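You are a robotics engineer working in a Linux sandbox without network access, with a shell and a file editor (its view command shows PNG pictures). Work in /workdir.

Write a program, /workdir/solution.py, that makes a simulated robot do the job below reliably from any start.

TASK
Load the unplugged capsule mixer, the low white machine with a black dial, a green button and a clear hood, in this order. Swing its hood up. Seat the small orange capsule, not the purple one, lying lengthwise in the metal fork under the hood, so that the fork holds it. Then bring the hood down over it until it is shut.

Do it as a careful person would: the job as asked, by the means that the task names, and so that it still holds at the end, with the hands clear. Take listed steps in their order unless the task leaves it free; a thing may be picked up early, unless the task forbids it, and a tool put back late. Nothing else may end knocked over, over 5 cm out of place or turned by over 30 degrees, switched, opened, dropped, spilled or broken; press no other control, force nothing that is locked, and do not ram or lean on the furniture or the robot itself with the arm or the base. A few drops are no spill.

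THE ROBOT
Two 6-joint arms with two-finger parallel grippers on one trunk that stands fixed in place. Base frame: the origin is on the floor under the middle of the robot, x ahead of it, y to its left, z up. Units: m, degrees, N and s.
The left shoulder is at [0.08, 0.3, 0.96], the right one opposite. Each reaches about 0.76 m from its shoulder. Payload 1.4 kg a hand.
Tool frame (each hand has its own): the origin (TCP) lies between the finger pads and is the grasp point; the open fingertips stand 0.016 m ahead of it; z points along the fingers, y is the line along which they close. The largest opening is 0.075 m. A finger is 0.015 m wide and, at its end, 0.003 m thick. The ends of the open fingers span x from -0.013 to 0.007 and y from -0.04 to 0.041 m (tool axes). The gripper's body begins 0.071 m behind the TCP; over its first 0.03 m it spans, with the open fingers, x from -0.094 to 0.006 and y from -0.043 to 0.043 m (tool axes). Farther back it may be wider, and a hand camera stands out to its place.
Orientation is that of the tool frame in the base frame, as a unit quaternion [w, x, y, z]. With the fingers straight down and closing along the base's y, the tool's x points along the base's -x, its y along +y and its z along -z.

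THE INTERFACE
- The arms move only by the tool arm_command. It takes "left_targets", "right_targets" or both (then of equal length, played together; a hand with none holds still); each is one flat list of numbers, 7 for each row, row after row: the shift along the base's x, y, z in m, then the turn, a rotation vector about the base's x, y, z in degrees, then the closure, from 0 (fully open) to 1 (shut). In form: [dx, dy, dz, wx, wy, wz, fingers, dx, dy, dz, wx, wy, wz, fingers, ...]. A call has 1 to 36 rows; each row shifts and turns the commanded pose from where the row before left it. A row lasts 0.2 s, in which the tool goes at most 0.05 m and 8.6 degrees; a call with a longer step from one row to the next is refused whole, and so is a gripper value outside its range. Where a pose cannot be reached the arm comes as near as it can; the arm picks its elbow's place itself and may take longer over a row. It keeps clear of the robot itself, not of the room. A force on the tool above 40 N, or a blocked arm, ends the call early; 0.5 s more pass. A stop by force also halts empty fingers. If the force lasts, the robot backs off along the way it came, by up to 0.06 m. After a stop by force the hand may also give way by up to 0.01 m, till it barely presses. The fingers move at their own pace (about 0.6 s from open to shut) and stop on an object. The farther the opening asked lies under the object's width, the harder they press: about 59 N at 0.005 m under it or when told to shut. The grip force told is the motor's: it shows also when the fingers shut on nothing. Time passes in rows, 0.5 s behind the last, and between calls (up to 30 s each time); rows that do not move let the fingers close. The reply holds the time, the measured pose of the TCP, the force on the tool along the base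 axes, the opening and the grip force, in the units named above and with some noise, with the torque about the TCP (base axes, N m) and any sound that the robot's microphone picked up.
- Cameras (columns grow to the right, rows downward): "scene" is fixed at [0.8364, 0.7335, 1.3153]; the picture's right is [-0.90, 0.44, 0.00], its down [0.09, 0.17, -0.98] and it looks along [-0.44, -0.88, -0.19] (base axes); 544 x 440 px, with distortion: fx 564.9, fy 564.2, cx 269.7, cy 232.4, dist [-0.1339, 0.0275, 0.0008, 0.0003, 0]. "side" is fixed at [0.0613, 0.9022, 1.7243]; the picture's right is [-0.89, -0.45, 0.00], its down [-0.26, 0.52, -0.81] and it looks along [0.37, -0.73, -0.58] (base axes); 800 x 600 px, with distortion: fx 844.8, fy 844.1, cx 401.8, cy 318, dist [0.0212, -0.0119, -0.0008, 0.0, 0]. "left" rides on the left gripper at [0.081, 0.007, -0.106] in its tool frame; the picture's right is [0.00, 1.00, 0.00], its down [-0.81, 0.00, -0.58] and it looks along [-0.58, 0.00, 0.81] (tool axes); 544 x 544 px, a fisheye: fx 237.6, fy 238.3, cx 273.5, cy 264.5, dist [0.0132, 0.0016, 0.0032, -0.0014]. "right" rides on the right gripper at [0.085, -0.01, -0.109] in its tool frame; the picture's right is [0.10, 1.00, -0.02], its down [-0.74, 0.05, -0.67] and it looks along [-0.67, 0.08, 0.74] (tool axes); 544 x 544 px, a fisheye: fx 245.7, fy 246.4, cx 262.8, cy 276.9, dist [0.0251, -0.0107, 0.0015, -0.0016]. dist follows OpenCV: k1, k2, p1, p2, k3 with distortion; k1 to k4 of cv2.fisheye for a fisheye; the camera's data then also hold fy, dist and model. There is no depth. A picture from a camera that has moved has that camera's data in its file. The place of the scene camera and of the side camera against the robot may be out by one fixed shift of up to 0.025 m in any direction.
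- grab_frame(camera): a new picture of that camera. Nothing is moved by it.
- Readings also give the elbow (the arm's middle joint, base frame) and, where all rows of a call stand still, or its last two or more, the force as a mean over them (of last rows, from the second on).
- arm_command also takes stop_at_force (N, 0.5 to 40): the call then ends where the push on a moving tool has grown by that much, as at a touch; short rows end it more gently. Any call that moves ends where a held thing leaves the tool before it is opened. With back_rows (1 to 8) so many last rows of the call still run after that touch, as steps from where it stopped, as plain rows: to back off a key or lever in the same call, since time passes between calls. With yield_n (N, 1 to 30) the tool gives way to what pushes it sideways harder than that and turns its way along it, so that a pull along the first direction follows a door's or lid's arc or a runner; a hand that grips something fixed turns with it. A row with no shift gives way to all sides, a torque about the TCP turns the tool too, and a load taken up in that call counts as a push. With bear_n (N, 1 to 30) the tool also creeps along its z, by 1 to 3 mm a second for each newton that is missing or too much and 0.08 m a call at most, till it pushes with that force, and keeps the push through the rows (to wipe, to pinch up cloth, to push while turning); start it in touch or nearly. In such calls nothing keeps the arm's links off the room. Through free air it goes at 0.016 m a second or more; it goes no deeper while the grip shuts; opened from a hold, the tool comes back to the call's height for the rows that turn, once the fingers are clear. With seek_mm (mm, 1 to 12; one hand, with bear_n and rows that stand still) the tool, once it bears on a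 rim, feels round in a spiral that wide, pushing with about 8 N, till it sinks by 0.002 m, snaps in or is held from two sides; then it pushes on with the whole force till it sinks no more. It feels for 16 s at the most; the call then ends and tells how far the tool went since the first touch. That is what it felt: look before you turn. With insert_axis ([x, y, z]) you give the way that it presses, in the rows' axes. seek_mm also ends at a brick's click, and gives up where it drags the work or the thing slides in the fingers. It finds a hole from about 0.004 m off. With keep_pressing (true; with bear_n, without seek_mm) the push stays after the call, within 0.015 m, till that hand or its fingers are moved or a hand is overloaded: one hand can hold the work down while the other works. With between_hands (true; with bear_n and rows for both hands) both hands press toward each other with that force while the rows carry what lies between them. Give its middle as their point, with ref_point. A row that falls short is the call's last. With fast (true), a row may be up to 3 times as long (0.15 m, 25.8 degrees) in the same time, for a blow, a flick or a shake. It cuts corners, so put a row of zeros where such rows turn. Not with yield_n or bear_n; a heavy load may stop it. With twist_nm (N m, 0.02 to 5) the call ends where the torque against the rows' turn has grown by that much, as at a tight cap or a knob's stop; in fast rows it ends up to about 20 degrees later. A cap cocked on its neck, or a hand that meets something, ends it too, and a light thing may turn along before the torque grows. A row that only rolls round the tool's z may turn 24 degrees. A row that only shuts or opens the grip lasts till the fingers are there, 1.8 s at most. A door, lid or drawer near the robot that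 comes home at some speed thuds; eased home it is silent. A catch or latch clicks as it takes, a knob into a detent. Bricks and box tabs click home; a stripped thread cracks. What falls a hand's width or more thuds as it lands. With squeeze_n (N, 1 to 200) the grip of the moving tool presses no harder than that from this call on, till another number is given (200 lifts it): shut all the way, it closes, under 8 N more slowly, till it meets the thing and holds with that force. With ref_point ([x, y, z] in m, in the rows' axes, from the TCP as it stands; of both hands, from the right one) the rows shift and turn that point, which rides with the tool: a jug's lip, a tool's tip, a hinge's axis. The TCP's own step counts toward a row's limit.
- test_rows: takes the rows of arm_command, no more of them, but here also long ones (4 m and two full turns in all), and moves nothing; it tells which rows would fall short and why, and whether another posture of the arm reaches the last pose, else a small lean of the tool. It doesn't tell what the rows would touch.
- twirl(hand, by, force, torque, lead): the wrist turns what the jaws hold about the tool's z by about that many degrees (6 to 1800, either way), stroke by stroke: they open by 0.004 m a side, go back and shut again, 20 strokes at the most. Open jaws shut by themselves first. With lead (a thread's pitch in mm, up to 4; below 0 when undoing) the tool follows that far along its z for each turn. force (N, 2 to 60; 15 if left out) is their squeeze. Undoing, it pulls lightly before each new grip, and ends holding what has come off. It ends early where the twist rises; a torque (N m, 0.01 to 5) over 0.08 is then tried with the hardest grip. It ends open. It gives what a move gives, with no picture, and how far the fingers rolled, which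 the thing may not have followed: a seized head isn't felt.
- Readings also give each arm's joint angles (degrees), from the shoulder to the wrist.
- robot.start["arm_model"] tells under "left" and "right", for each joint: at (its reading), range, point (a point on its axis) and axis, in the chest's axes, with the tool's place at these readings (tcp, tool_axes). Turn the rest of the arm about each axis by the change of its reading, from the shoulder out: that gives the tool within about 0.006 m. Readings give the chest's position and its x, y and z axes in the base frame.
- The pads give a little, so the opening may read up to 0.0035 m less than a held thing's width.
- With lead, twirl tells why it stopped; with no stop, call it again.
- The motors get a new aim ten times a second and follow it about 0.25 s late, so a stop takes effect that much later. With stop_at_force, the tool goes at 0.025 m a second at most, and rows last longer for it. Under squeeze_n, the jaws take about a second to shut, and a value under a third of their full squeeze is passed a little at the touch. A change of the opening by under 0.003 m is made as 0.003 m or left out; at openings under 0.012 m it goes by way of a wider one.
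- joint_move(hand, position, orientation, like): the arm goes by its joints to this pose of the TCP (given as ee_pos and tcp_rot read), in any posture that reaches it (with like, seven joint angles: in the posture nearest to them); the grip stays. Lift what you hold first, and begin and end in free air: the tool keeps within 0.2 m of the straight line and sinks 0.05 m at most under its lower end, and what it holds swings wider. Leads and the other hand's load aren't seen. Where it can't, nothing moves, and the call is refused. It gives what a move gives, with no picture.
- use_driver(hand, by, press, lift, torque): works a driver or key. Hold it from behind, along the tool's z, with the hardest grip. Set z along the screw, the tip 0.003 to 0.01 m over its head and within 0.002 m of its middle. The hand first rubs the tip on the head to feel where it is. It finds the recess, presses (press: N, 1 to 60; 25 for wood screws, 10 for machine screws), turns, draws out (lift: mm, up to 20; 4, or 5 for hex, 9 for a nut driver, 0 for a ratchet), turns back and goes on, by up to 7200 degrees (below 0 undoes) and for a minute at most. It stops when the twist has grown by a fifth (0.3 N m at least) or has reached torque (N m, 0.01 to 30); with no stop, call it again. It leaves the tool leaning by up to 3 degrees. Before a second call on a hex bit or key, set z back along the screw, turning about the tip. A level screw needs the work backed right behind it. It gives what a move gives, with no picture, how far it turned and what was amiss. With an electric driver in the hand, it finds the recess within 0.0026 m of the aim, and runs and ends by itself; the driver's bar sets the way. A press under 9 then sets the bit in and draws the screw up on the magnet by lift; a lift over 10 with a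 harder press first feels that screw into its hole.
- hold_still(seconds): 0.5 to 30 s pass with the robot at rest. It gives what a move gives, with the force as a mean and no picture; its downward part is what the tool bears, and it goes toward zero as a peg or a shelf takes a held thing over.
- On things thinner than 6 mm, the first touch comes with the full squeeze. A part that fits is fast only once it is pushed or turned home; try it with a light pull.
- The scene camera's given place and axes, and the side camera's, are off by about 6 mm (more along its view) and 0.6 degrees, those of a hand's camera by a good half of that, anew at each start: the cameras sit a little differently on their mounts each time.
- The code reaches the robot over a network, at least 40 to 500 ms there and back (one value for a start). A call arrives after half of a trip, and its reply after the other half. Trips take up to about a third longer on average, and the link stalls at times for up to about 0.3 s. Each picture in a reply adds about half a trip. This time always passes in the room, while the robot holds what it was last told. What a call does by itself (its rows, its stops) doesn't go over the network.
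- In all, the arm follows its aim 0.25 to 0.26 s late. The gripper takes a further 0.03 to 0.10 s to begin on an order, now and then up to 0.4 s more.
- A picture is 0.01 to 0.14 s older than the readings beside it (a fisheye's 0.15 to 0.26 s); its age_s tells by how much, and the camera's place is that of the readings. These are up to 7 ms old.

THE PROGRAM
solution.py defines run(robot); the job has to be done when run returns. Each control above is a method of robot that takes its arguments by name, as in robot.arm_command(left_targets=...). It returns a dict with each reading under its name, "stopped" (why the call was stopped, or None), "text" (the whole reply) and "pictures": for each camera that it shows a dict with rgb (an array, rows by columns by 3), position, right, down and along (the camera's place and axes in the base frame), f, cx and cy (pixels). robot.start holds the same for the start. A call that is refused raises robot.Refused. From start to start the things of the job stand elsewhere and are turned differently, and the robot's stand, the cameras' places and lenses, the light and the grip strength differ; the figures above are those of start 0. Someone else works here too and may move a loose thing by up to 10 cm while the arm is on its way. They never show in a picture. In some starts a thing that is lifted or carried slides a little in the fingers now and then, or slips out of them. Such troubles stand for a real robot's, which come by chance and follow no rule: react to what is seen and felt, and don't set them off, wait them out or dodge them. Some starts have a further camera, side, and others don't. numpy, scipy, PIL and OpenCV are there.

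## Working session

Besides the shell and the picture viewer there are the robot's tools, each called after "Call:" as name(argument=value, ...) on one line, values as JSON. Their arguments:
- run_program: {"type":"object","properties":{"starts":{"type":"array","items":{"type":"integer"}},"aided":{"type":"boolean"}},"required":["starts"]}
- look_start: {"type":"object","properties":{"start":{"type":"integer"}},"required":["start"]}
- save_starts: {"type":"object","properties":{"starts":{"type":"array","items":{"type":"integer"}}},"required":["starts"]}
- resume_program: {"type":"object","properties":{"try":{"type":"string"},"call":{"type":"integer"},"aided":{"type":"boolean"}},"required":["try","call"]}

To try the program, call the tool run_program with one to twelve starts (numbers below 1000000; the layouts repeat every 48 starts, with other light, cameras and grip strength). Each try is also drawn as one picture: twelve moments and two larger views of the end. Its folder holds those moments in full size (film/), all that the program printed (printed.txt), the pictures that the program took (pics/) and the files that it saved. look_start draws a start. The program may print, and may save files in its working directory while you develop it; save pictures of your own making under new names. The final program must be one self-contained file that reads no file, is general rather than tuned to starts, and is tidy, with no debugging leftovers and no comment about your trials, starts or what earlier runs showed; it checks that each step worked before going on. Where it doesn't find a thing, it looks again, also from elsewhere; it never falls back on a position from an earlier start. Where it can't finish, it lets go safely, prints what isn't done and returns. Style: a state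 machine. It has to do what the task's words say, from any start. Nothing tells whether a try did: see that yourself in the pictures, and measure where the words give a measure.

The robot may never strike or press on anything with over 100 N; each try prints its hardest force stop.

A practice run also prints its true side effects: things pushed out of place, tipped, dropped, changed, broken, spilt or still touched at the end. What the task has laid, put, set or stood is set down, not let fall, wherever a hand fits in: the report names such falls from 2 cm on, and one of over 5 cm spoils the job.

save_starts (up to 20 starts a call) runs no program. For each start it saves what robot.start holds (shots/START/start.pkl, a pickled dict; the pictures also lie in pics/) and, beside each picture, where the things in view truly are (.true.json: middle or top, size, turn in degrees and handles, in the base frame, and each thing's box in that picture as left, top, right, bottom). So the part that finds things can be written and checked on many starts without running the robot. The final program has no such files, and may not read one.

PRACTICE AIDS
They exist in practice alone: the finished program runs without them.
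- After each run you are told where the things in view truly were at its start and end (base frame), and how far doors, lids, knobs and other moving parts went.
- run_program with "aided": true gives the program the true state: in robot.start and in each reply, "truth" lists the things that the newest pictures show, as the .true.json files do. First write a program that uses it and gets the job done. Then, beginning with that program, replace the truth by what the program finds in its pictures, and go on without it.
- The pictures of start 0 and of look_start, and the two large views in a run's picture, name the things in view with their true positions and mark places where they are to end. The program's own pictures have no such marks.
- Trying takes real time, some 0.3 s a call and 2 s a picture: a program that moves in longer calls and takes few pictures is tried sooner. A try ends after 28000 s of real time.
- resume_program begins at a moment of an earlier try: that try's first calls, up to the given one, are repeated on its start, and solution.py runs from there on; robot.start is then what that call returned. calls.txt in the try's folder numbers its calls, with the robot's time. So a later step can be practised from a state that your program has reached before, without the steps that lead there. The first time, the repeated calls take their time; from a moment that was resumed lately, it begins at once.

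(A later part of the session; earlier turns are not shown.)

View /workdir/runs/019_start477/film.png

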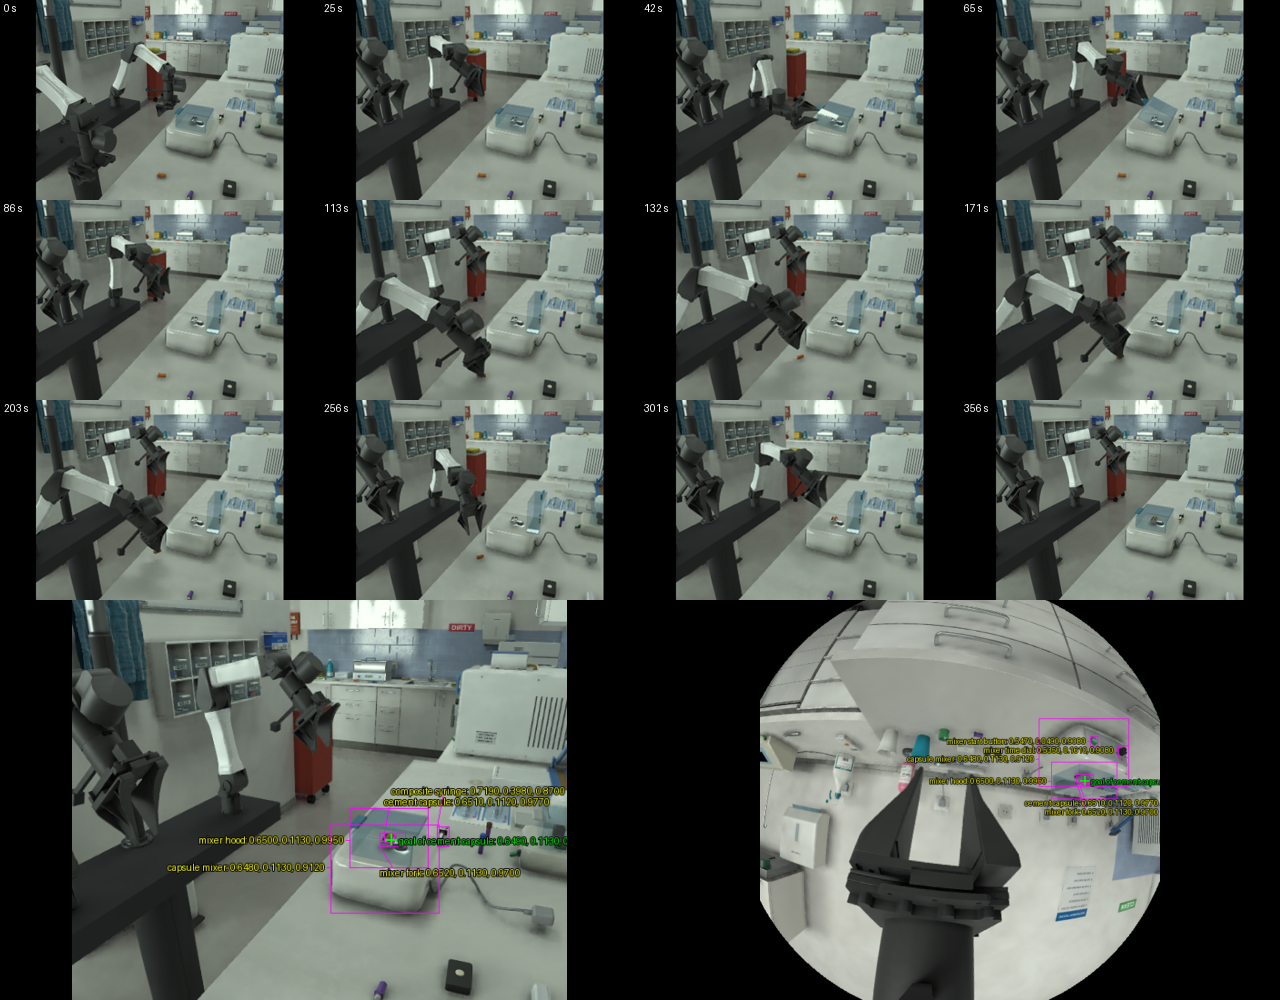

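```bash
cd /workdir && cp solution.py dev/final_019.py; ls runs/019_start477 runs/019_start477/pics | head -14; sed -n '1,3p;60,62p' runs/019_start477/calls.txt | cut -c1-200; grep -ilE "thud|stopp|slip|left the" runs/019_start*/calls.txt; cat runs/019_start*/printed.txt | sort | uniq -c
```

```text
runs/019_start477:
calls.txt
film
film.png
pics
printed.txt
solution.py

runs/019_start477/pics:
000_left.json
000_left.png
000_right.json
000_right.png
000_scene.json
1 1.9 s arm_command
2 4.7 s arm_command
3 6.9 s arm_command
60 112.7 s arm_command
61 114.7 s arm_command
62 115.1 s grab_frame
     12 The capsule is seated and the hood is shut.
```

```bash
cd /workdir && cat > dev/v9.py <<'EOF'
import glob,cv2,numpy as np,sys
ims=[]
for d in sorted(glob.glob(f'runs/{sys.argv[1]}_start*')):
    f=sorted(glob.glob(d+'/pics/*.png'))[-4]; im=cv2.imread(f); b,g,r=np.float32(im).transpose(2,0,1)
    m=np.uint8((r>1.25*g)&(g>1.25*b)&(r>60)); n,_,st,c=cv2.connectedComponentsWithStats(m); x,y=c[1+st[1:,4].argmax()]
    o=cv2.warpAffine(im,np.array([[-3,0,120+3*x],[0,-3,90+3*y]]),(240,180),flags=cv2.INTER_CUBIC); cv2.putText(o,d.split('start')[1],(3,14),0,.5,(0,255,255)); ims.append(o)
ims+=[0*ims[0]]*(-len(ims)%4)
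cv2.imwrite('pics/seated_sheet.png',np.vstack([np.hstack(ims[i:i+4]) for i in range(0,len(ims),4)]))
EOF
python3 dev/v9.py 019
```

```text
(no output)
```

View /workdir/pics/seated_sheet.png

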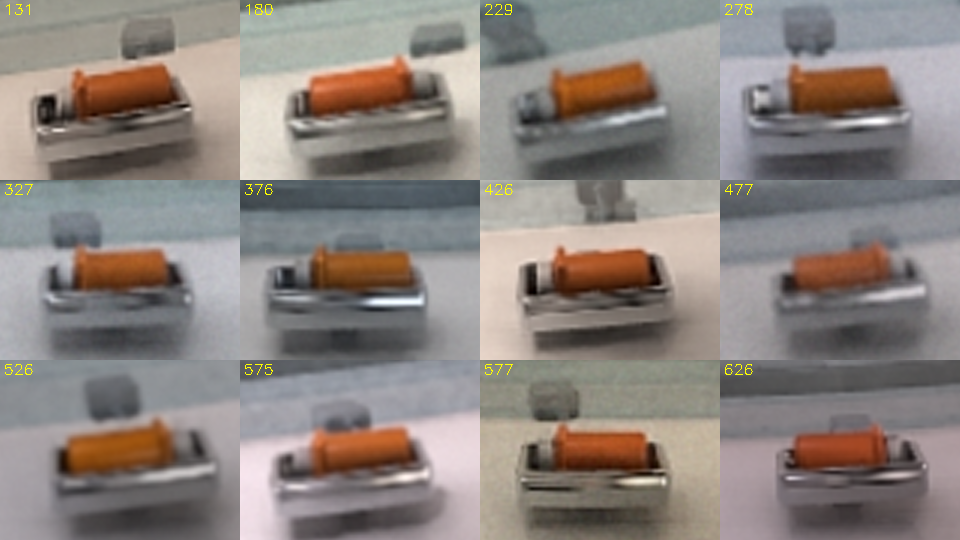

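Call:
run_program(starts=[4803,9607,14409,19213,24018,28833,33644,38428,43230,48034,52825,57626])

```text
start 4803: the program ran to its end; ended at 215 s after 128 calls; force stops 0; side effects: none; picture: runs/020_start4803/film.png
truly, at the start (base frame, m): mixer hood middle [0.628, 0.083, 0.994], turned to -0.0 degrees (shut 0.0, open 100.0); cement capsule middle [0.595, -0.133, 0.868], turned -77.0 degrees; mixer fork inside top [0.627, 0.083, 0.968], turned -86.0 degrees; cement capsule middle [0.57, -0.242, 0.868], turned -86.0 degrees; mixer time dial middle [0.512, 0.127, 0.907], turned to 0.0 degrees (shut 0.0, open 140.0); composite syringe middle [0.687, 0.37, 0.869], turned -86.0 degrees; root canal top drawer middle [0.654, 0.266, 0.727], slid to 0.0 (shut 0.0, open 0.36); mixer start button middle [0.528, 0.016, 0.907], slid to -0.0 (shut 0.0, open 0.003); capsule mixer middle [0.626, 0.083, 0.911], turned -86.0 degrees; mixer fork middle [0.631, 0.083, 0.969], slid to 0.0 (shut -0.005, open 0.005); brace top drawer middle [0.695, -0.298, 0.727], slid to -0.0 (shut 0.0, open 0.36); dappen dish middle [0.767, -0.328, 0.875], turned -86.0 degrees; root canal third drawer middle [0.654, 0.266, 0.589], slid to 0.0 (shut 0.0, open 0.36); control vial middle [0.8, 0.326, 0.888], turned -86.0 degrees; brace third drawer middle [0.695, -0.298, 0.589], slid to 0.0 (shut 0.0, open 0.36); spore vial middle [0.804, 0.407, 0.888], turned -86.0 degrees
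truly, at the end (base frame, m): mixer hood middle [0.628, 0.083, 0.994], turned to -0.0 degrees (shut 0.0, open 100.0); cement capsule middle [0.628, 0.082, 0.976], turned -87.0 degrees; mixer fork inside top [0.627, 0.083, 0.968], turned -86.0 degrees; mixer time dial middle [0.512, 0.127, 0.907], turned to 0.0 degrees (shut 0.0, open 140.0); cement capsule middle [0.57, -0.242, 0.868], turned -86.0 degrees; mixer fork middle [0.631, 0.083, 0.969], slid to 0.0 (shut -0.005, open 0.005); mixer start button middle [0.528, 0.016, 0.907], slid to -0.0 (shut 0.0, open 0.003); capsule mixer middle [0.626, 0.083, 0.911], turned -86.0 degrees; composite syringe middle [0.687, 0.37, 0.869], turned -86.0 degrees
truly, parts that move: mixer hood turns from 0 (shut) to 100 (open) degrees: -0 at the start, -0 to 89.8 on the way, -0 at the end; mixer time dial turns from 0 (shut) to 140 (open) degrees: 0 at the start, 0 to 0 on the way, 0 at the end; root canal top drawer slides from 0 (shut) to 360 (open) mm: 0 at the start, 0 to 0 on the way, 0 at the end; mixer start button slides from 0 (shut) to 3 (open) mm: -0 at the start, -0 to -0 on the way, -0 at the end; mixer fork slides from -5 (shut) to 5 (open) mm: 0 at the start, -0.1 to 0.3 on the way, 0 at the end; brace top drawer slides from 0 (shut) to 360 (open) mm: -0 at the start, -0 to -0 on the way, -0 at the end; root canal third drawer slides from 0 (shut) to 360 (open) mm: 0 at the start, 0 to 0 on the way, 0 at the end; brace third drawer slides from 0 (shut) to 360 (open) mm: 0 at the start, 0 to 0 on the way, 0 at the end
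The capsule is seated and the hood is shut.

start 9607: the program ran to its end; ended at 199 s after 132 calls; force stops 0; side effects: none; picture: runs/020_start9607/film.png
truly, at the start (base frame, m): mixer hood middle [0.65, 0.034, 0.988], turned to -0.0 degrees (shut 0.0, open 100.0); cement capsule middle [0.487, -0.073, 0.862], turned 138.0 degrees; mixer fork inside top [0.649, 0.034, 0.962], turned -97.0 degrees; cement capsule middle [0.481, -0.269, 0.862], turned -97.0 degrees; mixer time dial middle [0.544, 0.099, 0.901], turned to 0.0 degrees (shut 0.0, open 140.0); brace top drawer middle [0.642, -0.353, 0.721], slid to -0.0 (shut 0.0, open 0.36); mixer start button middle [0.538, -0.013, 0.901], slid to -0.0 (shut 0.0, open 0.003); dappen dish middle [0.707, -0.397, 0.869], turned -97.0 degrees; capsule mixer middle [0.648, 0.034, 0.905], turned -97.0 degrees; composite syringe middle [0.763, 0.304, 0.863], turned -97.0 degrees; root canal top drawer middle [0.711, 0.207, 0.721], slid to 0.0 (shut 0.0, open 0.36); mixer fork middle [0.652, 0.033, 0.963], slid to 0.0 (shut -0.005, open 0.005); brace third drawer middle [0.642, -0.353, 0.583], slid to 0.0 (shut 0.0, open 0.36); rinse cup middle [0.768, -0.475, 0.896], turned -97.0 degrees; composite test block middle [0.806, -0.328, 0.863], turned -92.0 degrees; composite test block middle [0.818, -0.229, 0.863], turned -92.0 degrees
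truly, at the end (base frame, m): mixer hood middle [0.65, 0.034, 0.988], turned to -0.0 degrees (shut 0.0, open 100.0); cement capsule middle [0.647, 0.037, 0.97], turned 82.0 degrees; mixer fork inside top [0.649, 0.034, 0.962], turned -97.0 degrees; cement capsule middle [0.481, -0.269, 0.862], turned -97.0 degrees; mixer time dial middle [0.544, 0.099, 0.901], turned to 0.0 degrees (shut 0.0, open 140.0); mixer start button middle [0.539, -0.013, 0.901], slid to -0.0 (shut 0.0, open 0.003); mixer fork middle [0.652, 0.033, 0.963], slid to 0.0 (shut -0.005, open 0.005); dappen dish middle [0.707, -0.397, 0.869], turned -97.0 degrees; capsule mixer middle [0.648, 0.034, 0.905], turned -97.0 degrees
truly, parts that move: mixer hood turns from 0 (shut) to 100 (open) degrees: -0 at the start, -0 to 77.8 on the way, -0 at the end; mixer time dial turns from 0 (shut) to 140 (open) degrees: 0 at the start, 0 to 0 on the way, 0 at the end; brace top drawer slides from 0 (shut) to 360 (open) mm: -0 at the start, -0 to -0 on the way, -0 at the end; mixer start button slides from 0 (shut) to 3 (open) mm: -0 at the start, -0 to -0 on the way, -0 at the end; root canal top drawer slides from 0 (shut) to 360 (open) mm: 0 at the start, 0 to 0 on the way, 0 at the end; mixer fork slides from -5 (shut) to 5 (open) mm: 0 at the start, -0.2 to 0.1 on the way, 0 at the end; brace third drawer slides from 0 (shut) to 360 (open) mm: 0 at the start, 0 to 0 on the way, 0 at the end; spore incubator power switch turns from -25 (shut) to 25 (open) degrees: -25 at the start, -25 to -25 on the way, -25 at the end
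The capsule is seated and the hood is shut.

start 14409: the program ran to its end; ended at 318 s after 172 calls; force stops 0; side effects: none; picture: runs/020_start14409/film.png
truly, at the start (base frame, m): mixer hood middle [0.634, 0.133, 0.983], turned to -0.0 degrees (shut 0.0, open 100.0); cement capsule middle [0.71, -0.113, 0.858], turned -84.0 degrees; mixer fork inside top [0.633, 0.133, 0.958], turned -89.0 degrees; mixer time dial middle [0.52, 0.183, 0.897], turned to 0.0 degrees (shut 0.0, open 140.0); cement capsule middle [0.627, -0.187, 0.858], turned -89.0 degrees; mixer start button middle [0.53, 0.071, 0.896], slid to -0.0 (shut 0.0, open 0.003); capsule mixer middle [0.632, 0.133, 0.901], turned -89.0 degrees; mixer fork middle [0.637, 0.133, 0.958], slid to 0.0 (shut -0.005, open 0.005); root canal top drawer middle [0.671, 0.314, 0.716], slid to 0.0 (shut 0.0, open 0.36); composite syringe middle [0.708, 0.416, 0.858], turned -89.0 degrees; brace top drawer middle [0.68, -0.251, 0.716], slid to -0.0 (shut 0.0, open 0.36); dappen dish middle [0.75, -0.285, 0.865], turned -89.0 degrees; root canal third drawer middle [0.671, 0.314, 0.578], slid to 0.0 (shut 0.0, open 0.36); brace third drawer middle [0.68, -0.251, 0.578], slid to 0.0 (shut 0.0, open 0.36); control vial middle [0.819, 0.366, 0.88], turned -89.0 degrees; capsule mixer cord middle [0.799, 0.152, 0.874]
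truly, at the end (base frame, m): mixer hood middle [0.634, 0.133, 0.983], turned to -0.0 degrees (shut 0.0, open 100.0); cement capsule middle [0.631, 0.133, 0.965], turned -90.0 degrees; mixer fork inside top [0.633, 0.133, 0.958], turned -89.0 degrees; mixer time dial middle [0.52, 0.183, 0.897], turned to 0.0 degrees (shut 0.0, open 140.0); mixer fork middle [0.637, 0.133, 0.958], slid to 0.0 (shut -0.005, open 0.005); mixer start button middle [0.53, 0.072, 0.897], slid to -0.0 (shut 0.0, open 0.003); capsule mixer middle [0.632, 0.133, 0.901], turned -89.0 degrees; cement capsule middle [0.627, -0.187, 0.858], turned -89.0 degrees; composite syringe middle [0.708, 0.416, 0.858], turned -89.0 degrees; dappen dish middle [0.75, -0.285, 0.865], turned -89.0 degrees
truly, parts that move: mixer hood turns from 0 (shut) to 100 (open) degrees: -0 at the start, -0 to 89.5 on the way, -0 at the end; mixer time dial turns from 0 (shut) to 140 (open) degrees: 0 at the start, 0 to 0 on the way, 0 at the end; mixer start button slides from 0 (shut) to 3 (open) mm: -0 at the start, -0 to -0 on the way, -0 at the end; mixer fork slides from -5 (shut) to 5 (open) mm: 0 at the start, 0 to 0.2 on the way, 0 at the end; root canal top drawer slides from 0 (shut) to 360 (open) mm: 0 at the start, 0 to 0 on the way, 0 at the end; brace top drawer slides from 0 (shut) to 360 (open) mm: -0 at the start, -0 to -0 on the way, -0 at the end; root canal third drawer slides from 0 (shut) to 360 (open) mm: 0 at the start, 0 to 0 on the way, 0 at the end; brace third drawer slides from 0 (shut) to 360 (open) mm: 0 at the start, 0 to 0 on the way, 0 at the end
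The capsule is seated and the hood is shut.

start 19213: the program ran to its end; ended at 262 s after 170 calls; force stops 0; side effects: none; picture: runs/020_start19213/film.png
truly, at the start (base frame, m): mixer hood middle [0.608, -0.288, 0.984], turned to -0.0 degrees (shut 0.0, open 100.0); cement capsule middle [0.514, -0.512, 0.858], turned 160.0 degrees; mixer fork inside top [0.608, -0.287, 0.958], turned -129.0 degrees; mixer start button middle [0.489, -0.268, 0.897], slid to -0.0 (shut 0.0, open 0.003); mixer time dial middle [0.554, -0.176, 0.897], turned to 0.0 degrees (shut 0.0, open 140.0); capsule mixer middle [0.607, -0.286, 0.901], turned -129.0 degrees; mixer fork middle [0.61, -0.289, 0.958], slid to -0.0 (shut -0.005, open 0.005); cement capsule middle [0.513, -0.624, 0.858], turned -129.0 degrees; brace top drawer middle [0.395, -0.611, 0.717], slid to -0.0 (shut 0.0, open 0.36); composite test block middle [0.61, -0.599, 0.859], turned -124.0 degrees; capsule mixer cord middle [0.755, -0.374, 0.875]; dappen dish middle [0.426, -0.682, 0.865], turned -129.0 degrees; composite test block middle [0.547, -0.677, 0.859], turned -124.0 degrees; root canal top drawer middle [0.752, -0.173, 0.717], slid to 0.0 (shut 0.0, open 0.36); brace third drawer middle [0.395, -0.611, 0.578], slid to 0.0 (shut 0.0, open 0.36)
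truly, at the end (base frame, m): mixer hood middle [0.608, -0.288, 0.984], turned to -0.0 degrees (shut 0.0, open 100.0); cement capsule middle [0.606, -0.288, 0.966], turned 54.0 degrees; mixer fork inside top [0.608, -0.287, 0.958], turned -129.0 degrees; mixer start button middle [0.489, -0.268, 0.897], slid to -0.0 (shut 0.0, open 0.003); mixer fork middle [0.61, -0.289, 0.958], slid to 0.0 (shut -0.005, open 0.005); mixer time dial middle [0.553, -0.176, 0.897], turned to 0.0 degrees (shut 0.0, open 140.0); capsule mixer middle [0.607, -0.286, 0.901], turned -129.0 degrees; cement capsule middle [0.513, -0.624, 0.858], turned -129.0 degrees
truly, parts that move: mixer hood turns from 0 (shut) to 100 (open) degrees: -0 at the start, -0 to 89.3 on the way, -0 at the end; mixer start button slides from 0 (shut) to 3 (open) mm: -0 at the start, -0 to -0 on the way, -0 at the end; mixer time dial turns from 0 (shut) to 140 (open) degrees: 0 at the start, 0 to 0 on the way, 0 at the end; mixer fork slides from -5 (shut) to 5 (open) mm: -0 at the start, -0.5 to 0.3 on the way, 0 at the end; brace top drawer slides from 0 (shut) to 360 (open) mm: -0 at the start, -0 to -0 on the way, -0 at the end; root canal top drawer slides from 0 (shut) to 360 (open) mm: 0 at the start, 0 to 0 on the way, 0 at the end; brace third drawer slides from 0 (shut) to 360 (open) mm: 0 at the start, 0 to 0 on the way, 0 at the end; spore incubator power switch turns from -25 (shut) to 25 (open) degrees: -25 at the start, -25 to -25 on the way, -25 at the end
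The capsule is seated and the hood is shut.

start 24018: the program ran to its end; ended at 301 s after 176 calls; force stops 0; side effects: none; picture: runs/020_start24018/film.png
truly, at the start (base frame, m): mixer hood middle [0.639, 0.169, 0.984], turned to -0.0 degrees (shut 0.0, open 100.0); cement capsule middle [0.693, -0.073, 0.858], turned -24.0 degrees; mixer fork inside top [0.639, 0.169, 0.958], turned -85.0 degrees; mixer time dial middle [0.522, 0.212, 0.897], turned to 0.0 degrees (shut 0.0, open 140.0); mixer start button middle [0.54, 0.101, 0.897], slid to -0.0 (shut 0.0, open 0.003); capsule mixer middle [0.638, 0.169, 0.901], turned -85.0 degrees; mixer fork middle [0.642, 0.169, 0.959], slid to 0.0 (shut -0.005, open 0.005); root canal top drawer middle [0.664, 0.352, 0.717], slid to 0.0 (shut 0.0, open 0.36); composite syringe middle [0.695, 0.457, 0.859], turned -85.0 degrees; brace top drawer middle [0.711, -0.211, 0.717], slid to -0.0 (shut 0.0, open 0.36); dappen dish middle [0.783, -0.24, 0.865], turned -85.0 degrees; root canal third drawer middle [0.664, 0.352, 0.578], slid to 0.0 (shut 0.0, open 0.36); capsule mixer cord middle [0.806, 0.196, 0.875]; control vial middle [0.809, 0.414, 0.881], turned -85.0 degrees; cement capsule middle [0.811, -0.138, 0.858], turned -85.0 degrees; brace third drawer middle [0.711, -0.211, 0.578], slid to 0.0 (shut 0.0, open 0.36)
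truly, at the end (base frame, m): mixer hood middle [0.64, 0.169, 0.984], turned to -0.0 degrees (shut 0.0, open 100.0); cement capsule middle [0.641, 0.17, 0.966], turned -86.0 degrees; mixer fork inside top [0.639, 0.169, 0.958], turned -85.0 degrees; mixer time dial middle [0.523, 0.212, 0.897], turned to 0.0 degrees (shut 0.0, open 140.0); mixer fork middle [0.642, 0.17, 0.959], slid to 0.0 (shut -0.005, open 0.005); mixer start button middle [0.54, 0.101, 0.897], slid to -0.0 (shut 0.0, open 0.003); capsule mixer middle [0.638, 0.169, 0.901], turned -85.0 degrees; composite syringe middle [0.695, 0.457, 0.859], turned -85.0 degrees
truly, parts that move: mixer hood turns from 0 (shut) to 100 (open) degrees: -0 at the start, -0 to 88.7 on the way, -0 at the end; mixer time dial turns from 0 (shut) to 140 (open) degrees: 0 at the start, 0 to 0 on the way, 0 at the end; mixer start button slides from 0 (shut) to 3 (open) mm: -0 at the start, -0 to -0 on the way, -0 at the end; mixer fork slides from -5 (shut) to 5 (open) mm: 0 at the start, 0 to 0.1 on the way, 0 at the end; root canal top drawer slides from 0 (shut) to 360 (open) mm: 0 at the start, 0 to 0 on the way, 0 at the end; brace top drawer slides from 0 (shut) to 360 (open) mm: -0 at the start, -0 to -0 on the way, -0 at the end; root canal third drawer slides from 0 (shut) to 360 (open) mm: 0 at the start, 0 to 0 on the way, 0 at the end; brace third drawer slides from 0 (shut) to 360 (open) mm: 0 at the start, 0 to 0 on the way, 0 at the end
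The capsule is seated and the hood is shut.

start 28833: the program ran to its end; ended at 200 s after 124 calls; force stops 0; side effects: none; picture: runs/020_start28833/film.png
truly, at the start (base frame, m): mixer hood middle [0.521, -0.344, 1.001], turned to 4.6 degrees (shut 0.0, open 100.0); cement capsule middle [0.427, -0.527, 0.869], turned -18.0 degrees; mixer fork inside top [0.518, -0.342, 0.969], turned -132.0 degrees; dappen dish middle [0.313, -0.723, 0.876], turned -133.0 degrees; cement capsule middle [0.361, -0.553, 0.869], turned -133.0 degrees; rinse cup middle [0.317, -0.822, 0.903], turned -133.0 degrees; composite test block middle [0.433, -0.725, 0.87], turned -128.0 degrees; rinse cup middle [0.227, -0.889, 0.903], turned -133.0 degrees; composite test block middle [0.501, -0.652, 0.87], turned -128.0 degrees; brace third drawer middle [0.286, -0.65, 0.59], slid to 0.0 (shut 0.0, open 0.36); mixer start button middle [0.4, -0.317, 0.908], slid to -0.0 (shut 0.0, open 0.003); curing light button middle [0.533, -0.811, 0.888], slid to -0.0 (shut 0.0, open 0.003); curing light middle [0.538, -0.805, 0.881], turned -130.0 degrees; capsule mixer middle [0.517, -0.341, 0.912], turned -132.0 degrees; mixer fork middle [0.52, -0.344, 0.97], slid to -0.0 (shut -0.005, open 0.005); light meter middle [0.393, -0.975, 0.87], turned -133.0 degrees
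truly, at the end (base frame, m): mixer hood middle [0.519, -0.342, 0.995], turned to -0.0 degrees (shut 0.0, open 100.0); cement capsule middle [0.518, -0.345, 0.977], turned -131.0 degrees; mixer fork inside top [0.518, -0.342, 0.969], turned -132.0 degrees; mixer fork middle [0.521, -0.344, 0.97], slid to 0.0 (shut -0.005, open 0.005); mixer start button middle [0.401, -0.317, 0.908], slid to -0.0 (shut 0.0, open 0.003); mixer time dial middle [0.469, -0.228, 0.908], turned to 0.0 degrees (shut 0.0, open 140.0); capsule mixer middle [0.517, -0.341, 0.912], turned -132.0 degrees; cement capsule middle [0.361, -0.553, 0.869], turned -133.0 degrees; capsule mixer cord middle [0.67, -0.441, 0.885]
truly, parts that move: mixer hood turns from 0 (shut) to 100 (open) degrees: 4.6 at the start, -0 to 88.6 on the way, -0 at the end; brace third drawer slides from 0 (shut) to 360 (open) mm: 0 at the start, 0 to 0 on the way, 0 at the end; mixer start button slides from 0 (shut) to 3 (open) mm: -0 at the start, -0 to -0 on the way, -0 at the end; curing light button slides from 0 (shut) to 3 (open) mm: -0 at the start, -0 to -0 on the way, -0 at the end; mixer fork slides from -5 (shut) to 5 (open) mm: -0 at the start, -0.3 to 0.1 on the way, 0 at the end; mixer time dial turns from 0 (shut) to 140 (open) degrees: 0 at the start, 0 to 0 on the way, 0 at the end; root canal top drawer slides from 0 (shut) to 360 (open) mm: 0 at the start, 0 to 0 on the way, 0 at the end; spore incubator power switch turns from -25 (shut) to 25 (open) degrees: -25 at the start, -25 to -25 on the way, -25 at the end
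The capsule is seated and the hood is shut.

start 33644: the program ran to its end; ended at 245 s after 132 calls; force stops 0; side effects: none; picture: runs/020_start33644/film.png
truly, at the start (base frame, m): mixer hood middle [0.664, 0.079, 0.998], turned to -0.0 degrees (shut 0.0, open 100.0); cement capsule middle [0.644, -0.139, 0.872], turned 76.0 degrees; mixer fork inside top [0.664, 0.079, 0.972], turned -97.0 degrees; mixer time dial middle [0.558, 0.144, 0.911], turned to 0.0 degrees (shut 0.0, open 140.0); cement capsule middle [0.648, -0.303, 0.872], turned -97.0 degrees; brace top drawer middle [0.658, -0.308, 0.731], slid to -0.0 (shut 0.0, open 0.36); mixer start button middle [0.553, 0.032, 0.911], slid to -0.0 (shut 0.0, open 0.003); dappen dish middle [0.723, -0.351, 0.879], turned -97.0 degrees; capsule mixer middle [0.663, 0.079, 0.916], turned -97.0 degrees; mixer fork middle [0.667, 0.079, 0.973], slid to 0.0 (shut -0.005, open 0.005); root canal top drawer middle [0.725, 0.253, 0.731], slid to 0.0 (shut 0.0, open 0.36); composite syringe middle [0.776, 0.35, 0.873], turned -97.0 degrees; brace third drawer middle [0.658, -0.308, 0.593], slid to 0.0 (shut 0.0, open 0.36); rinse cup middle [0.785, -0.429, 0.906], turned -97.0 degrees; composite test block middle [0.822, -0.282, 0.873], turned -92.0 degrees; rinse cup middle [0.752, -0.536, 0.906], turned -97.0 degrees
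truly, at the end (base frame, m): mixer hood middle [0.665, 0.079, 0.998], turned to -0.0 degrees (shut 0.0, open 100.0); cement capsule middle [0.665, 0.078, 0.98], turned 83.0 degrees; mixer fork inside top [0.664, 0.079, 0.972], turned -97.0 degrees; mixer time dial middle [0.559, 0.144, 0.911], turned to 0.0 degrees (shut 0.0, open 140.0); cement capsule middle [0.648, -0.303, 0.872], turned -97.0 degrees; mixer start button middle [0.554, 0.032, 0.911], slid to -0.0 (shut 0.0, open 0.003); mixer fork middle [0.667, 0.079, 0.973], slid to 0.0 (shut -0.005, open 0.005); capsule mixer middle [0.663, 0.079, 0.916], turned -97.0 degrees; dappen dish middle [0.723, -0.351, 0.879], turned -97.0 degrees
truly, parts that move: mixer hood turns from 0 (shut) to 100 (open) degrees: -0 at the start, -0 to 84.9 on the way, -0 at the end; mixer time dial turns from 0 (shut) to 140 (open) degrees: 0 at the start, 0 to 0 on the way, 0 at the end; brace top drawer slides from 0 (shut) to 360 (open) mm: -0 at the start, -0 to -0 on the way, -0 at the end; mixer start button slides from 0 (shut) to 3 (open) mm: -0 at the start, -0 to -0 on the way, -0 at the end; mixer fork slides from -5 (shut) to 5 (open) mm: 0 at the start, -0.1 to 0.2 on the way, 0 at the end; root canal top drawer slides from 0 (shut) to 360 (open) mm: 0 at the start, 0 to 0 on the way, 0 at the end; brace third drawer slides from 0 (shut) to 360 (open) mm: 0 at the start, 0 to 0 on the way, 0 at the end; spore incubator power switch turns from -25 (shut) to 25 (open) degrees: -25 at the start, -25 to -25 on the way, -25 at the end
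The capsule is seated and the hood is shut.

start 38428: the program ran to its end; ended at 211 s after 144 calls; force stops 0; side effects: none; picture: runs/020_start38428/film.png
truly, at the start (base frame, m): mixer hood middle [0.633, 0.061, 1.0], turned to -0.0 degrees (shut 0.0, open 100.0); cement capsule middle [0.617, -0.304, 0.874], turned 31.0 degrees; mixer fork inside top [0.632, 0.061, 0.974], turned -92.0 degrees; mixer time dial middle [0.522, 0.117, 0.913], turned to 0.0 degrees (shut 0.0, open 140.0); cement capsule middle [0.647, -0.449, 0.874], turned -92.0 degrees; brace top drawer middle [0.661, -0.325, 0.732], slid to -0.0 (shut 0.0, open 0.36); mixer start button middle [0.527, 0.004, 0.913], slid to -0.0 (shut 0.0, open 0.003); root canal top drawer middle [0.678, 0.24, 0.732], slid to 0.0 (shut 0.0, open 0.36); composite syringe middle [0.721, 0.341, 0.874], turned -92.0 degrees; capsule mixer middle [0.631, 0.061, 0.917], turned -92.0 degrees; dappen dish middle [0.729, -0.362, 0.881], turned -92.0 degrees; mixer fork middle [0.636, 0.061, 0.974], slid to 0.0 (shut -0.005, open 0.005); brace third drawer middle [0.661, -0.325, 0.594], slid to 0.0 (shut 0.0, open 0.36); root canal third drawer middle [0.678, 0.24, 0.594], slid to 0.0 (shut 0.0, open 0.36); rinse cup middle [0.797, -0.434, 0.907], turned -92.0 degrees; composite test block middle [0.822, -0.285, 0.875], turned -87.0 degrees
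truly, at the end (base frame, m): mixer hood middle [0.633, 0.061, 1.0], turned to -0.0 degrees (shut 0.0, open 100.0); cement capsule middle [0.634, 0.059, 0.982], turned 88.0 degrees; mixer fork inside top [0.632, 0.061, 0.974], turned -92.0 degrees; mixer time dial middle [0.522, 0.117, 0.913], turned to 0.0 degrees (shut 0.0, open 140.0); mixer fork middle [0.636, 0.061, 0.974], slid to 0.0 (shut -0.005, open 0.005); mixer start button middle [0.527, 0.005, 0.913], slid to -0.0 (shut 0.0, open 0.003); cement capsule middle [0.647, -0.449, 0.874], turned -92.0 degrees; capsule mixer middle [0.631, 0.061, 0.917], turned -92.0 degrees; composite syringe middle [0.721, 0.341, 0.874], turned -92.0 degrees; dappen dish middle [0.729, -0.362, 0.881], turned -92.0 degrees
truly, parts that move: mixer hood turns from 0 (shut) to 100 (open) degrees: -0 at the start, -0 to 87.3 on the way, -0 at the end; mixer time dial turns from 0 (shut) to 140 (open) degrees: 0 at the start, 0 to 0 on the way, 0 at the end; brace top drawer slides from 0 (shut) to 360 (open) mm: -0 at the start, -0 to -0 on the way, -0 at the end; mixer start button slides from 0 (shut) to 3 (open) mm: -0 at the start, -0 to -0 on the way, -0 at the end; root canal top drawer slides from 0 (shut) to 360 (open) mm: 0 at the start, 0 to 0 on the way, 0 at the end; mixer fork slides from -5 (shut) to 5 (open) mm: 0 at the start, 0 to 0.3 on the way, 0 at the end; brace third drawer slides from 0 (shut) to 360 (open) mm: 0 at the start, 0 to 0 on the way, 0 at the end; root canal third drawer slides from 0 (shut) to 360 (open) mm: 0 at the start, 0 to 0 on the way, 0 at the end
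The capsule is seated and the hood is shut.

start 43230: the program ran to its end; ended at 227 s after 150 calls; force stops 0; side effects: none; picture: runs/020_start43230/film.png
truly, at the start (base frame, m): mixer hood middle [0.652, 0.14, 0.993], turned to -0.0 degrees (shut 0.0, open 100.0); cement capsule middle [0.626, -0.202, 0.867], turned 114.0 degrees; mixer fork inside top [0.651, 0.14, 0.967], turned -90.0 degrees; mixer time dial middle [0.539, 0.192, 0.906], turned to 0.0 degrees (shut 0.0, open 140.0); mixer start button middle [0.548, 0.08, 0.906], slid to -0.0 (shut 0.0, open 0.003); cement capsule middle [0.682, -0.273, 0.867], turned -90.0 degrees; capsule mixer middle [0.65, 0.14, 0.91], turned -90.0 degrees; mixer fork middle [0.655, 0.14, 0.968], slid to 0.0 (shut -0.005, open 0.005); brace top drawer middle [0.692, -0.245, 0.726], slid to -0.0 (shut 0.0, open 0.36); root canal top drawer middle [0.692, 0.32, 0.726], slid to 0.0 (shut 0.0, open 0.36); composite syringe middle [0.731, 0.422, 0.868], turned -90.0 degrees; dappen dish middle [0.762, -0.28, 0.874], turned -90.0 degrees; brace third drawer middle [0.692, -0.245, 0.588], slid to 0.0 (shut 0.0, open 0.36); root canal third drawer middle [0.692, 0.32, 0.588], slid to 0.0 (shut 0.0, open 0.36); rinse cup middle [0.832, -0.35, 0.901], turned -90.0 degrees; rinse cup middle [0.812, -0.46, 0.901], turned -90.0 degrees
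truly, at the end (base frame, m): mixer hood middle [0.652, 0.141, 0.993], turned to -0.0 degrees (shut 0.0, open 100.0); cement capsule middle [0.651, 0.143, 0.975], turned 87.0 degrees; mixer fork inside top [0.651, 0.141, 0.967], turned -91.0 degrees; mixer time dial middle [0.539, 0.194, 0.906], turned to 0.0 degrees (shut 0.0, open 140.0); mixer start button middle [0.546, 0.082, 0.906], slid to -0.0 (shut 0.0, open 0.003); mixer fork middle [0.654, 0.141, 0.968], slid to -0.0 (shut -0.005, open 0.005); capsule mixer middle [0.65, 0.141, 0.91], turned -91.0 degrees; cement capsule middle [0.682, -0.273, 0.867], turned -90.0 degrees; composite syringe middle [0.731, 0.422, 0.868], turned -90.0 degrees
truly, parts that move: mixer hood turns from 0 (shut) to 100 (open) degrees: -0 at the start, -0 to 92.5 on the way, -0 at the end; mixer time dial turns from 0 (shut) to 140 (open) degrees: 0 at the start, 0 to 0 on the way, 0 at the end; mixer start button slides from 0 (shut) to 3 (open) mm: -0 at the start, -0 to -0 on the way, -0 at the end; mixer fork slides from -5 (shut) to 5 (open) mm: 0 at the start, 0 to 0.1 on the way, -0 at the end; brace top drawer slides from 0 (shut) to 360 (open) mm: -0 at the start, -0 to -0 on the way, -0 at the end; root canal top drawer slides from 0 (shut) to 360 (open) mm: 0 at the start, 0 to 0 on the way, 0 at the end; brace third drawer slides from 0 (shut) to 360 (open) mm: 0 at the start, 0 to 0 on the way, 0 at the end; root canal third drawer slides from 0 (shut) to 360 (open) mm: 0 at the start, 0 to 0 on the way, 0 at the end
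lower_hood: the left hand was held back
The capsule is seated and the hood is shut.

start 48034: the program ran to its end; ended at 214 s after 129 calls; force stops 0; side effects: none; picture: runs/020_start48034/film.png
truly, at the start (base frame, m): mixer hood middle [0.659, 0.105, 0.995], turned to -0.0 degrees (shut 0.0, open 100.0); cement capsule middle [0.592, -0.119, 0.869], turned 65.0 degrees; mixer fork inside top [0.658, 0.105, 0.969], turned -95.0 degrees; mixer time dial middle [0.55, 0.166, 0.908], turned to 0.0 degrees (shut 0.0, open 140.0); cement capsule middle [0.654, -0.328, 0.869], turned -95.0 degrees; mixer start button middle [0.55, 0.054, 0.908], slid to -0.0 (shut 0.0, open 0.003); brace top drawer middle [0.668, -0.282, 0.728], slid to -0.0 (shut 0.0, open 0.36); capsule mixer middle [0.657, 0.105, 0.912], turned -95.0 degrees; dappen dish middle [0.735, -0.322, 0.876], turned -95.0 degrees; mixer fork middle [0.662, 0.105, 0.97], slid to 0.0 (shut -0.005, open 0.005); root canal top drawer middle [0.713, 0.282, 0.728], slid to 0.0 (shut 0.0, open 0.36); composite syringe middle [0.76, 0.38, 0.87], turned -95.0 degrees; brace third drawer middle [0.668, -0.282, 0.59], slid to 0.0 (shut 0.0, open 0.36); rinse cup middle [0.799, -0.397, 0.903], turned -95.0 degrees; rinse cup middle [0.77, -0.505, 0.903], turned -95.0 degrees; root canal third drawer middle [0.713, 0.282, 0.59], slid to 0.0 (shut 0.0, open 0.36)
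truly, at the end (base frame, m): mixer hood middle [0.659, 0.105, 0.995], turned to -0.0 degrees (shut 0.0, open 100.0); cement capsule middle [0.66, 0.103, 0.977], turned 85.0 degrees; mixer fork inside top [0.658, 0.105, 0.969], turned -95.0 degrees; mixer time dial middle [0.551, 0.166, 0.908], turned to 0.0 degrees (shut 0.0, open 140.0); mixer start button middle [0.55, 0.054, 0.908], slid to -0.0 (shut 0.0, open 0.003); mixer fork middle [0.662, 0.105, 0.97], slid to -0.0 (shut -0.005, open 0.005); cement capsule middle [0.654, -0.328, 0.869], turned -95.0 degrees; capsule mixer middle [0.657, 0.105, 0.912], turned -95.0 degrees; dappen dish middle [0.735, -0.322, 0.876], turned -95.0 degrees
truly, parts that move: mixer hood turns from 0 (shut) to 100 (open) degrees: -0 at the start, -0 to 89 on the way, -0 at the end; mixer time dial turns from 0 (shut) to 140 (open) degrees: 0 at the start, 0 to 0 on the way, 0 at the end; mixer start button slides from 0 (shut) to 3 (open) mm: -0 at the start, -0 to -0 on the way, -0 at the end; brace top drawer slides from 0 (shut) to 360 (open) mm: -0 at the start, -0 to -0 on the way, -0 at the end; mixer fork slides from -5 (shut) to 5 (open) mm: 0 at the start, 0 to 0.1 on the way, -0 at the end; root canal top drawer slides from 0 (shut) to 360 (open) mm: 0 at the start, 0 to 0 on the way, 0 at the end; brace third drawer slides from 0 (shut) to 360 (open) mm: 0 at the start, 0 to 0 on the way, 0 at the end; root canal third drawer slides from 0 (shut) to 360 (open) mm: 0 at the start, 0 to 0 on the way, 0 at the end
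The capsule is seated and the hood is shut.

start 52825: the program ran to its end; ended at 279 s after 180 calls; force stops 0; side effects: none; picture: runs/020_start52825/film.png
truly, at the start (base frame, m): mixer hood middle [0.653, 0.111, 0.997], turned to -0.0 degrees (shut 0.0, open 100.0); cement capsule middle [0.69, -0.174, 0.872], turned 161.0 degrees; mixer fork inside top [0.652, 0.111, 0.972], turned -91.0 degrees; cement capsule middle [0.551, -0.208, 0.872], turned -91.0 degrees; mixer time dial middle [0.541, 0.165, 0.911], turned to 0.0 degrees (shut 0.0, open 140.0); mixer start button middle [0.547, 0.053, 0.91], slid to -0.0 (shut 0.0, open 0.003); capsule mixer middle [0.651, 0.111, 0.915], turned -91.0 degrees; mixer fork middle [0.655, 0.111, 0.972], slid to 0.0 (shut -0.005, open 0.005); brace top drawer middle [0.687, -0.274, 0.73], slid to -0.0 (shut 0.0, open 0.36); root canal top drawer middle [0.695, 0.291, 0.73], slid to 0.0 (shut 0.0, open 0.36); composite syringe middle [0.736, 0.392, 0.872], turned -91.0 degrees; dappen dish middle [0.756, -0.31, 0.879], turned -91.0 degrees; brace third drawer middle [0.687, -0.274, 0.592], slid to 0.0 (shut 0.0, open 0.36); root canal third drawer middle [0.695, 0.291, 0.592], slid to 0.0 (shut 0.0, open 0.36); rinse cup middle [0.825, -0.381, 0.905], turned -91.0 degrees; control vial middle [0.845, 0.339, 0.892], turned -91.0 degrees
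truly, at the end (base frame, m): mixer hood middle [0.653, 0.111, 0.997], turned to -0.0 degrees (shut 0.0, open 100.0); cement capsule middle [0.651, 0.112, 0.979], turned -90.0 degrees; mixer fork inside top [0.652, 0.111, 0.972], turned -91.0 degrees; mixer time dial middle [0.541, 0.165, 0.911], turned to 0.0 degrees (shut 0.0, open 140.0); cement capsule middle [0.551, -0.208, 0.872], turned -91.0 degrees; mixer fork middle [0.656, 0.111, 0.972], slid to 0.0 (shut -0.005, open 0.005); mixer start button middle [0.547, 0.053, 0.911], slid to -0.0 (shut 0.0, open 0.003); capsule mixer middle [0.651, 0.111, 0.915], turned -91.0 degrees; composite syringe middle [0.736, 0.392, 0.872], turned -91.0 degrees
truly, parts that move: mixer hood turns from 0 (shut) to 100 (open) degrees: -0 at the start, -0 to 89.6 on the way, -0 at the end; mixer time dial turns from 0 (shut) to 140 (open) degrees: 0 at the start, 0 to 0 on the way, 0 at the end; mixer start button slides from 0 (shut) to 3 (open) mm: -0 at the start, -0 to -0 on the way, -0 at the end; mixer fork slides from -5 (shut) to 5 (open) mm: 0 at the start, 0 to 0.2 on the way, 0 at the end; brace top drawer slides from 0 (shut) to 360 (open) mm: -0 at the start, -0 to -0 on the way, -0 at the end; root canal top drawer slides from 0 (shut) to 360 (open) mm: 0 at the start, 0 to 0 on the way, 0 at the end; brace third drawer slides from 0 (shut) to 360 (open) mm: 0 at the start, 0 to 0 on the way, 0 at the end; root canal third drawer slides from 0 (shut) to 360 (open) mm: 0 at the start, 0 to 0 on the way, 0 at the end
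The capsule is seated and the hood is shut.

start 57626: the program ran to its end; ended at 268 s after 165 calls; force stops 0; side effects: none; picture: runs/020_start57626/film.png
truly, at the start (base frame, m): mixer hood middle [0.612, 0.238, 0.99], turned to -0.0 degrees (shut 0.0, open 100.0); cement capsule middle [0.652, -0.132, 0.864], turned 135.0 degrees; mixer fork inside top [0.611, 0.238, 0.964], turned -83.0 degrees; mixer time dial middle [0.494, 0.276, 0.903], turned to 0.0 degrees (shut 0.0, open 140.0); mixer start button middle [0.515, 0.166, 0.903], slid to -0.0 (shut 0.0, open 0.003); capsule mixer middle [0.61, 0.238, 0.907], turned -83.0 degrees; mixer fork middle [0.615, 0.238, 0.964], slid to 0.0 (shut -0.005, open 0.005); cement capsule middle [0.699, -0.24, 0.864], turned -83.0 degrees; root canal top drawer middle [0.63, 0.421, 0.723], slid to 0.0 (shut 0.0, open 0.36); composite syringe middle [0.657, 0.527, 0.864], turned -83.0 degrees; brace top drawer middle [0.697, -0.14, 0.723], slid to -0.0 (shut 0.0, open 0.36); capsule mixer cord middle [0.779, 0.276, 0.88]; dappen dish middle [0.77, -0.166, 0.871], turned -83.0 degrees; root canal third drawer middle [0.63, 0.421, 0.584], slid to 0.0 (shut 0.0, open 0.36); control vial middle [0.773, 0.489, 0.884], turned -83.0 degrees; rinse cup middle [0.841, -0.339, 0.897], turned -83.0 degrees
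truly, at the end (base frame, m): mixer hood middle [0.612, 0.238, 0.99], turned to -0.0 degrees (shut 0.0, open 100.0); cement capsule middle [0.612, 0.238, 0.972], turned 96.0 degrees; mixer fork inside top [0.611, 0.238, 0.964], turned -83.0 degrees; mixer time dial middle [0.494, 0.276, 0.903], turned to 0.0 degrees (shut 0.0, open 140.0); mixer start button middle [0.515, 0.166, 0.903], slid to -0.0 (shut 0.0, open 0.003); mixer fork middle [0.615, 0.238, 0.964], slid to 0.0 (shut -0.005, open 0.005); capsule mixer middle [0.61, 0.238, 0.907], turned -83.0 degrees; cement capsule middle [0.699, -0.24, 0.864], turned -83.0 degrees; composite syringe middle [0.657, 0.527, 0.864], turned -83.0 degrees
truly, parts that move: mixer hood turns from 0 (shut) to 100 (open) degrees: -0 at the start, -0 to 91.3 on the way, -0 at the end; mixer time dial turns from 0 (shut) to 140 (open) degrees: 0 at the start, 0 to 0 on the way, 0 at the end; mixer start button slides from 0 (shut) to 3 (open) mm: -0 at the start, -0 to -0 on the way, -0 at the end; mixer fork slides from -5 (shut) to 5 (open) mm: 0 at the start, -0.1 to 0.2 on the way, 0 at the end; root canal top drawer slides from 0 (shut) to 360 (open) mm: 0 at the start, 0 to 0 on the way, 0 at the end; brace top drawer slides from 0 (shut) to 360 (open) mm: -0 at the start, -0 to -0 on the way, -0 at the end; root canal third drawer slides from 0 (shut) to 360 (open) mm: 0 at the start, 0 to 0 on the way, 0 at the end; spore incubator power switch turns from -25 (shut) to 25 (open) degrees: -25 at the start, -25 to -25 on the way, -25 at the end
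The capsule is seated and the hood is shut.
```

```bash
cd /workdir && md5sum solution.py dev/final_019.py && python3 -m py_compile solution.py && grep -n -i -E "truth|open\(|pickle|imwrite|\.save\(|start [0-9]" solution.py; python3 dev/v9.py 020; ls -la pics/seated_sheet.png; cat runs/020_start43230/printed.txt
```

```text
9c276843de18109c28f22dff76befd03  solution.py
9c276843de18109c28f22dff76befd03  dev/final_019.py
-rw-r--r-- 1 agent agent 501175 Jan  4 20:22 pics/seated_sheet.png
lower_hood: the left hand was held back
The capsule is seated and the hood is shut.
```

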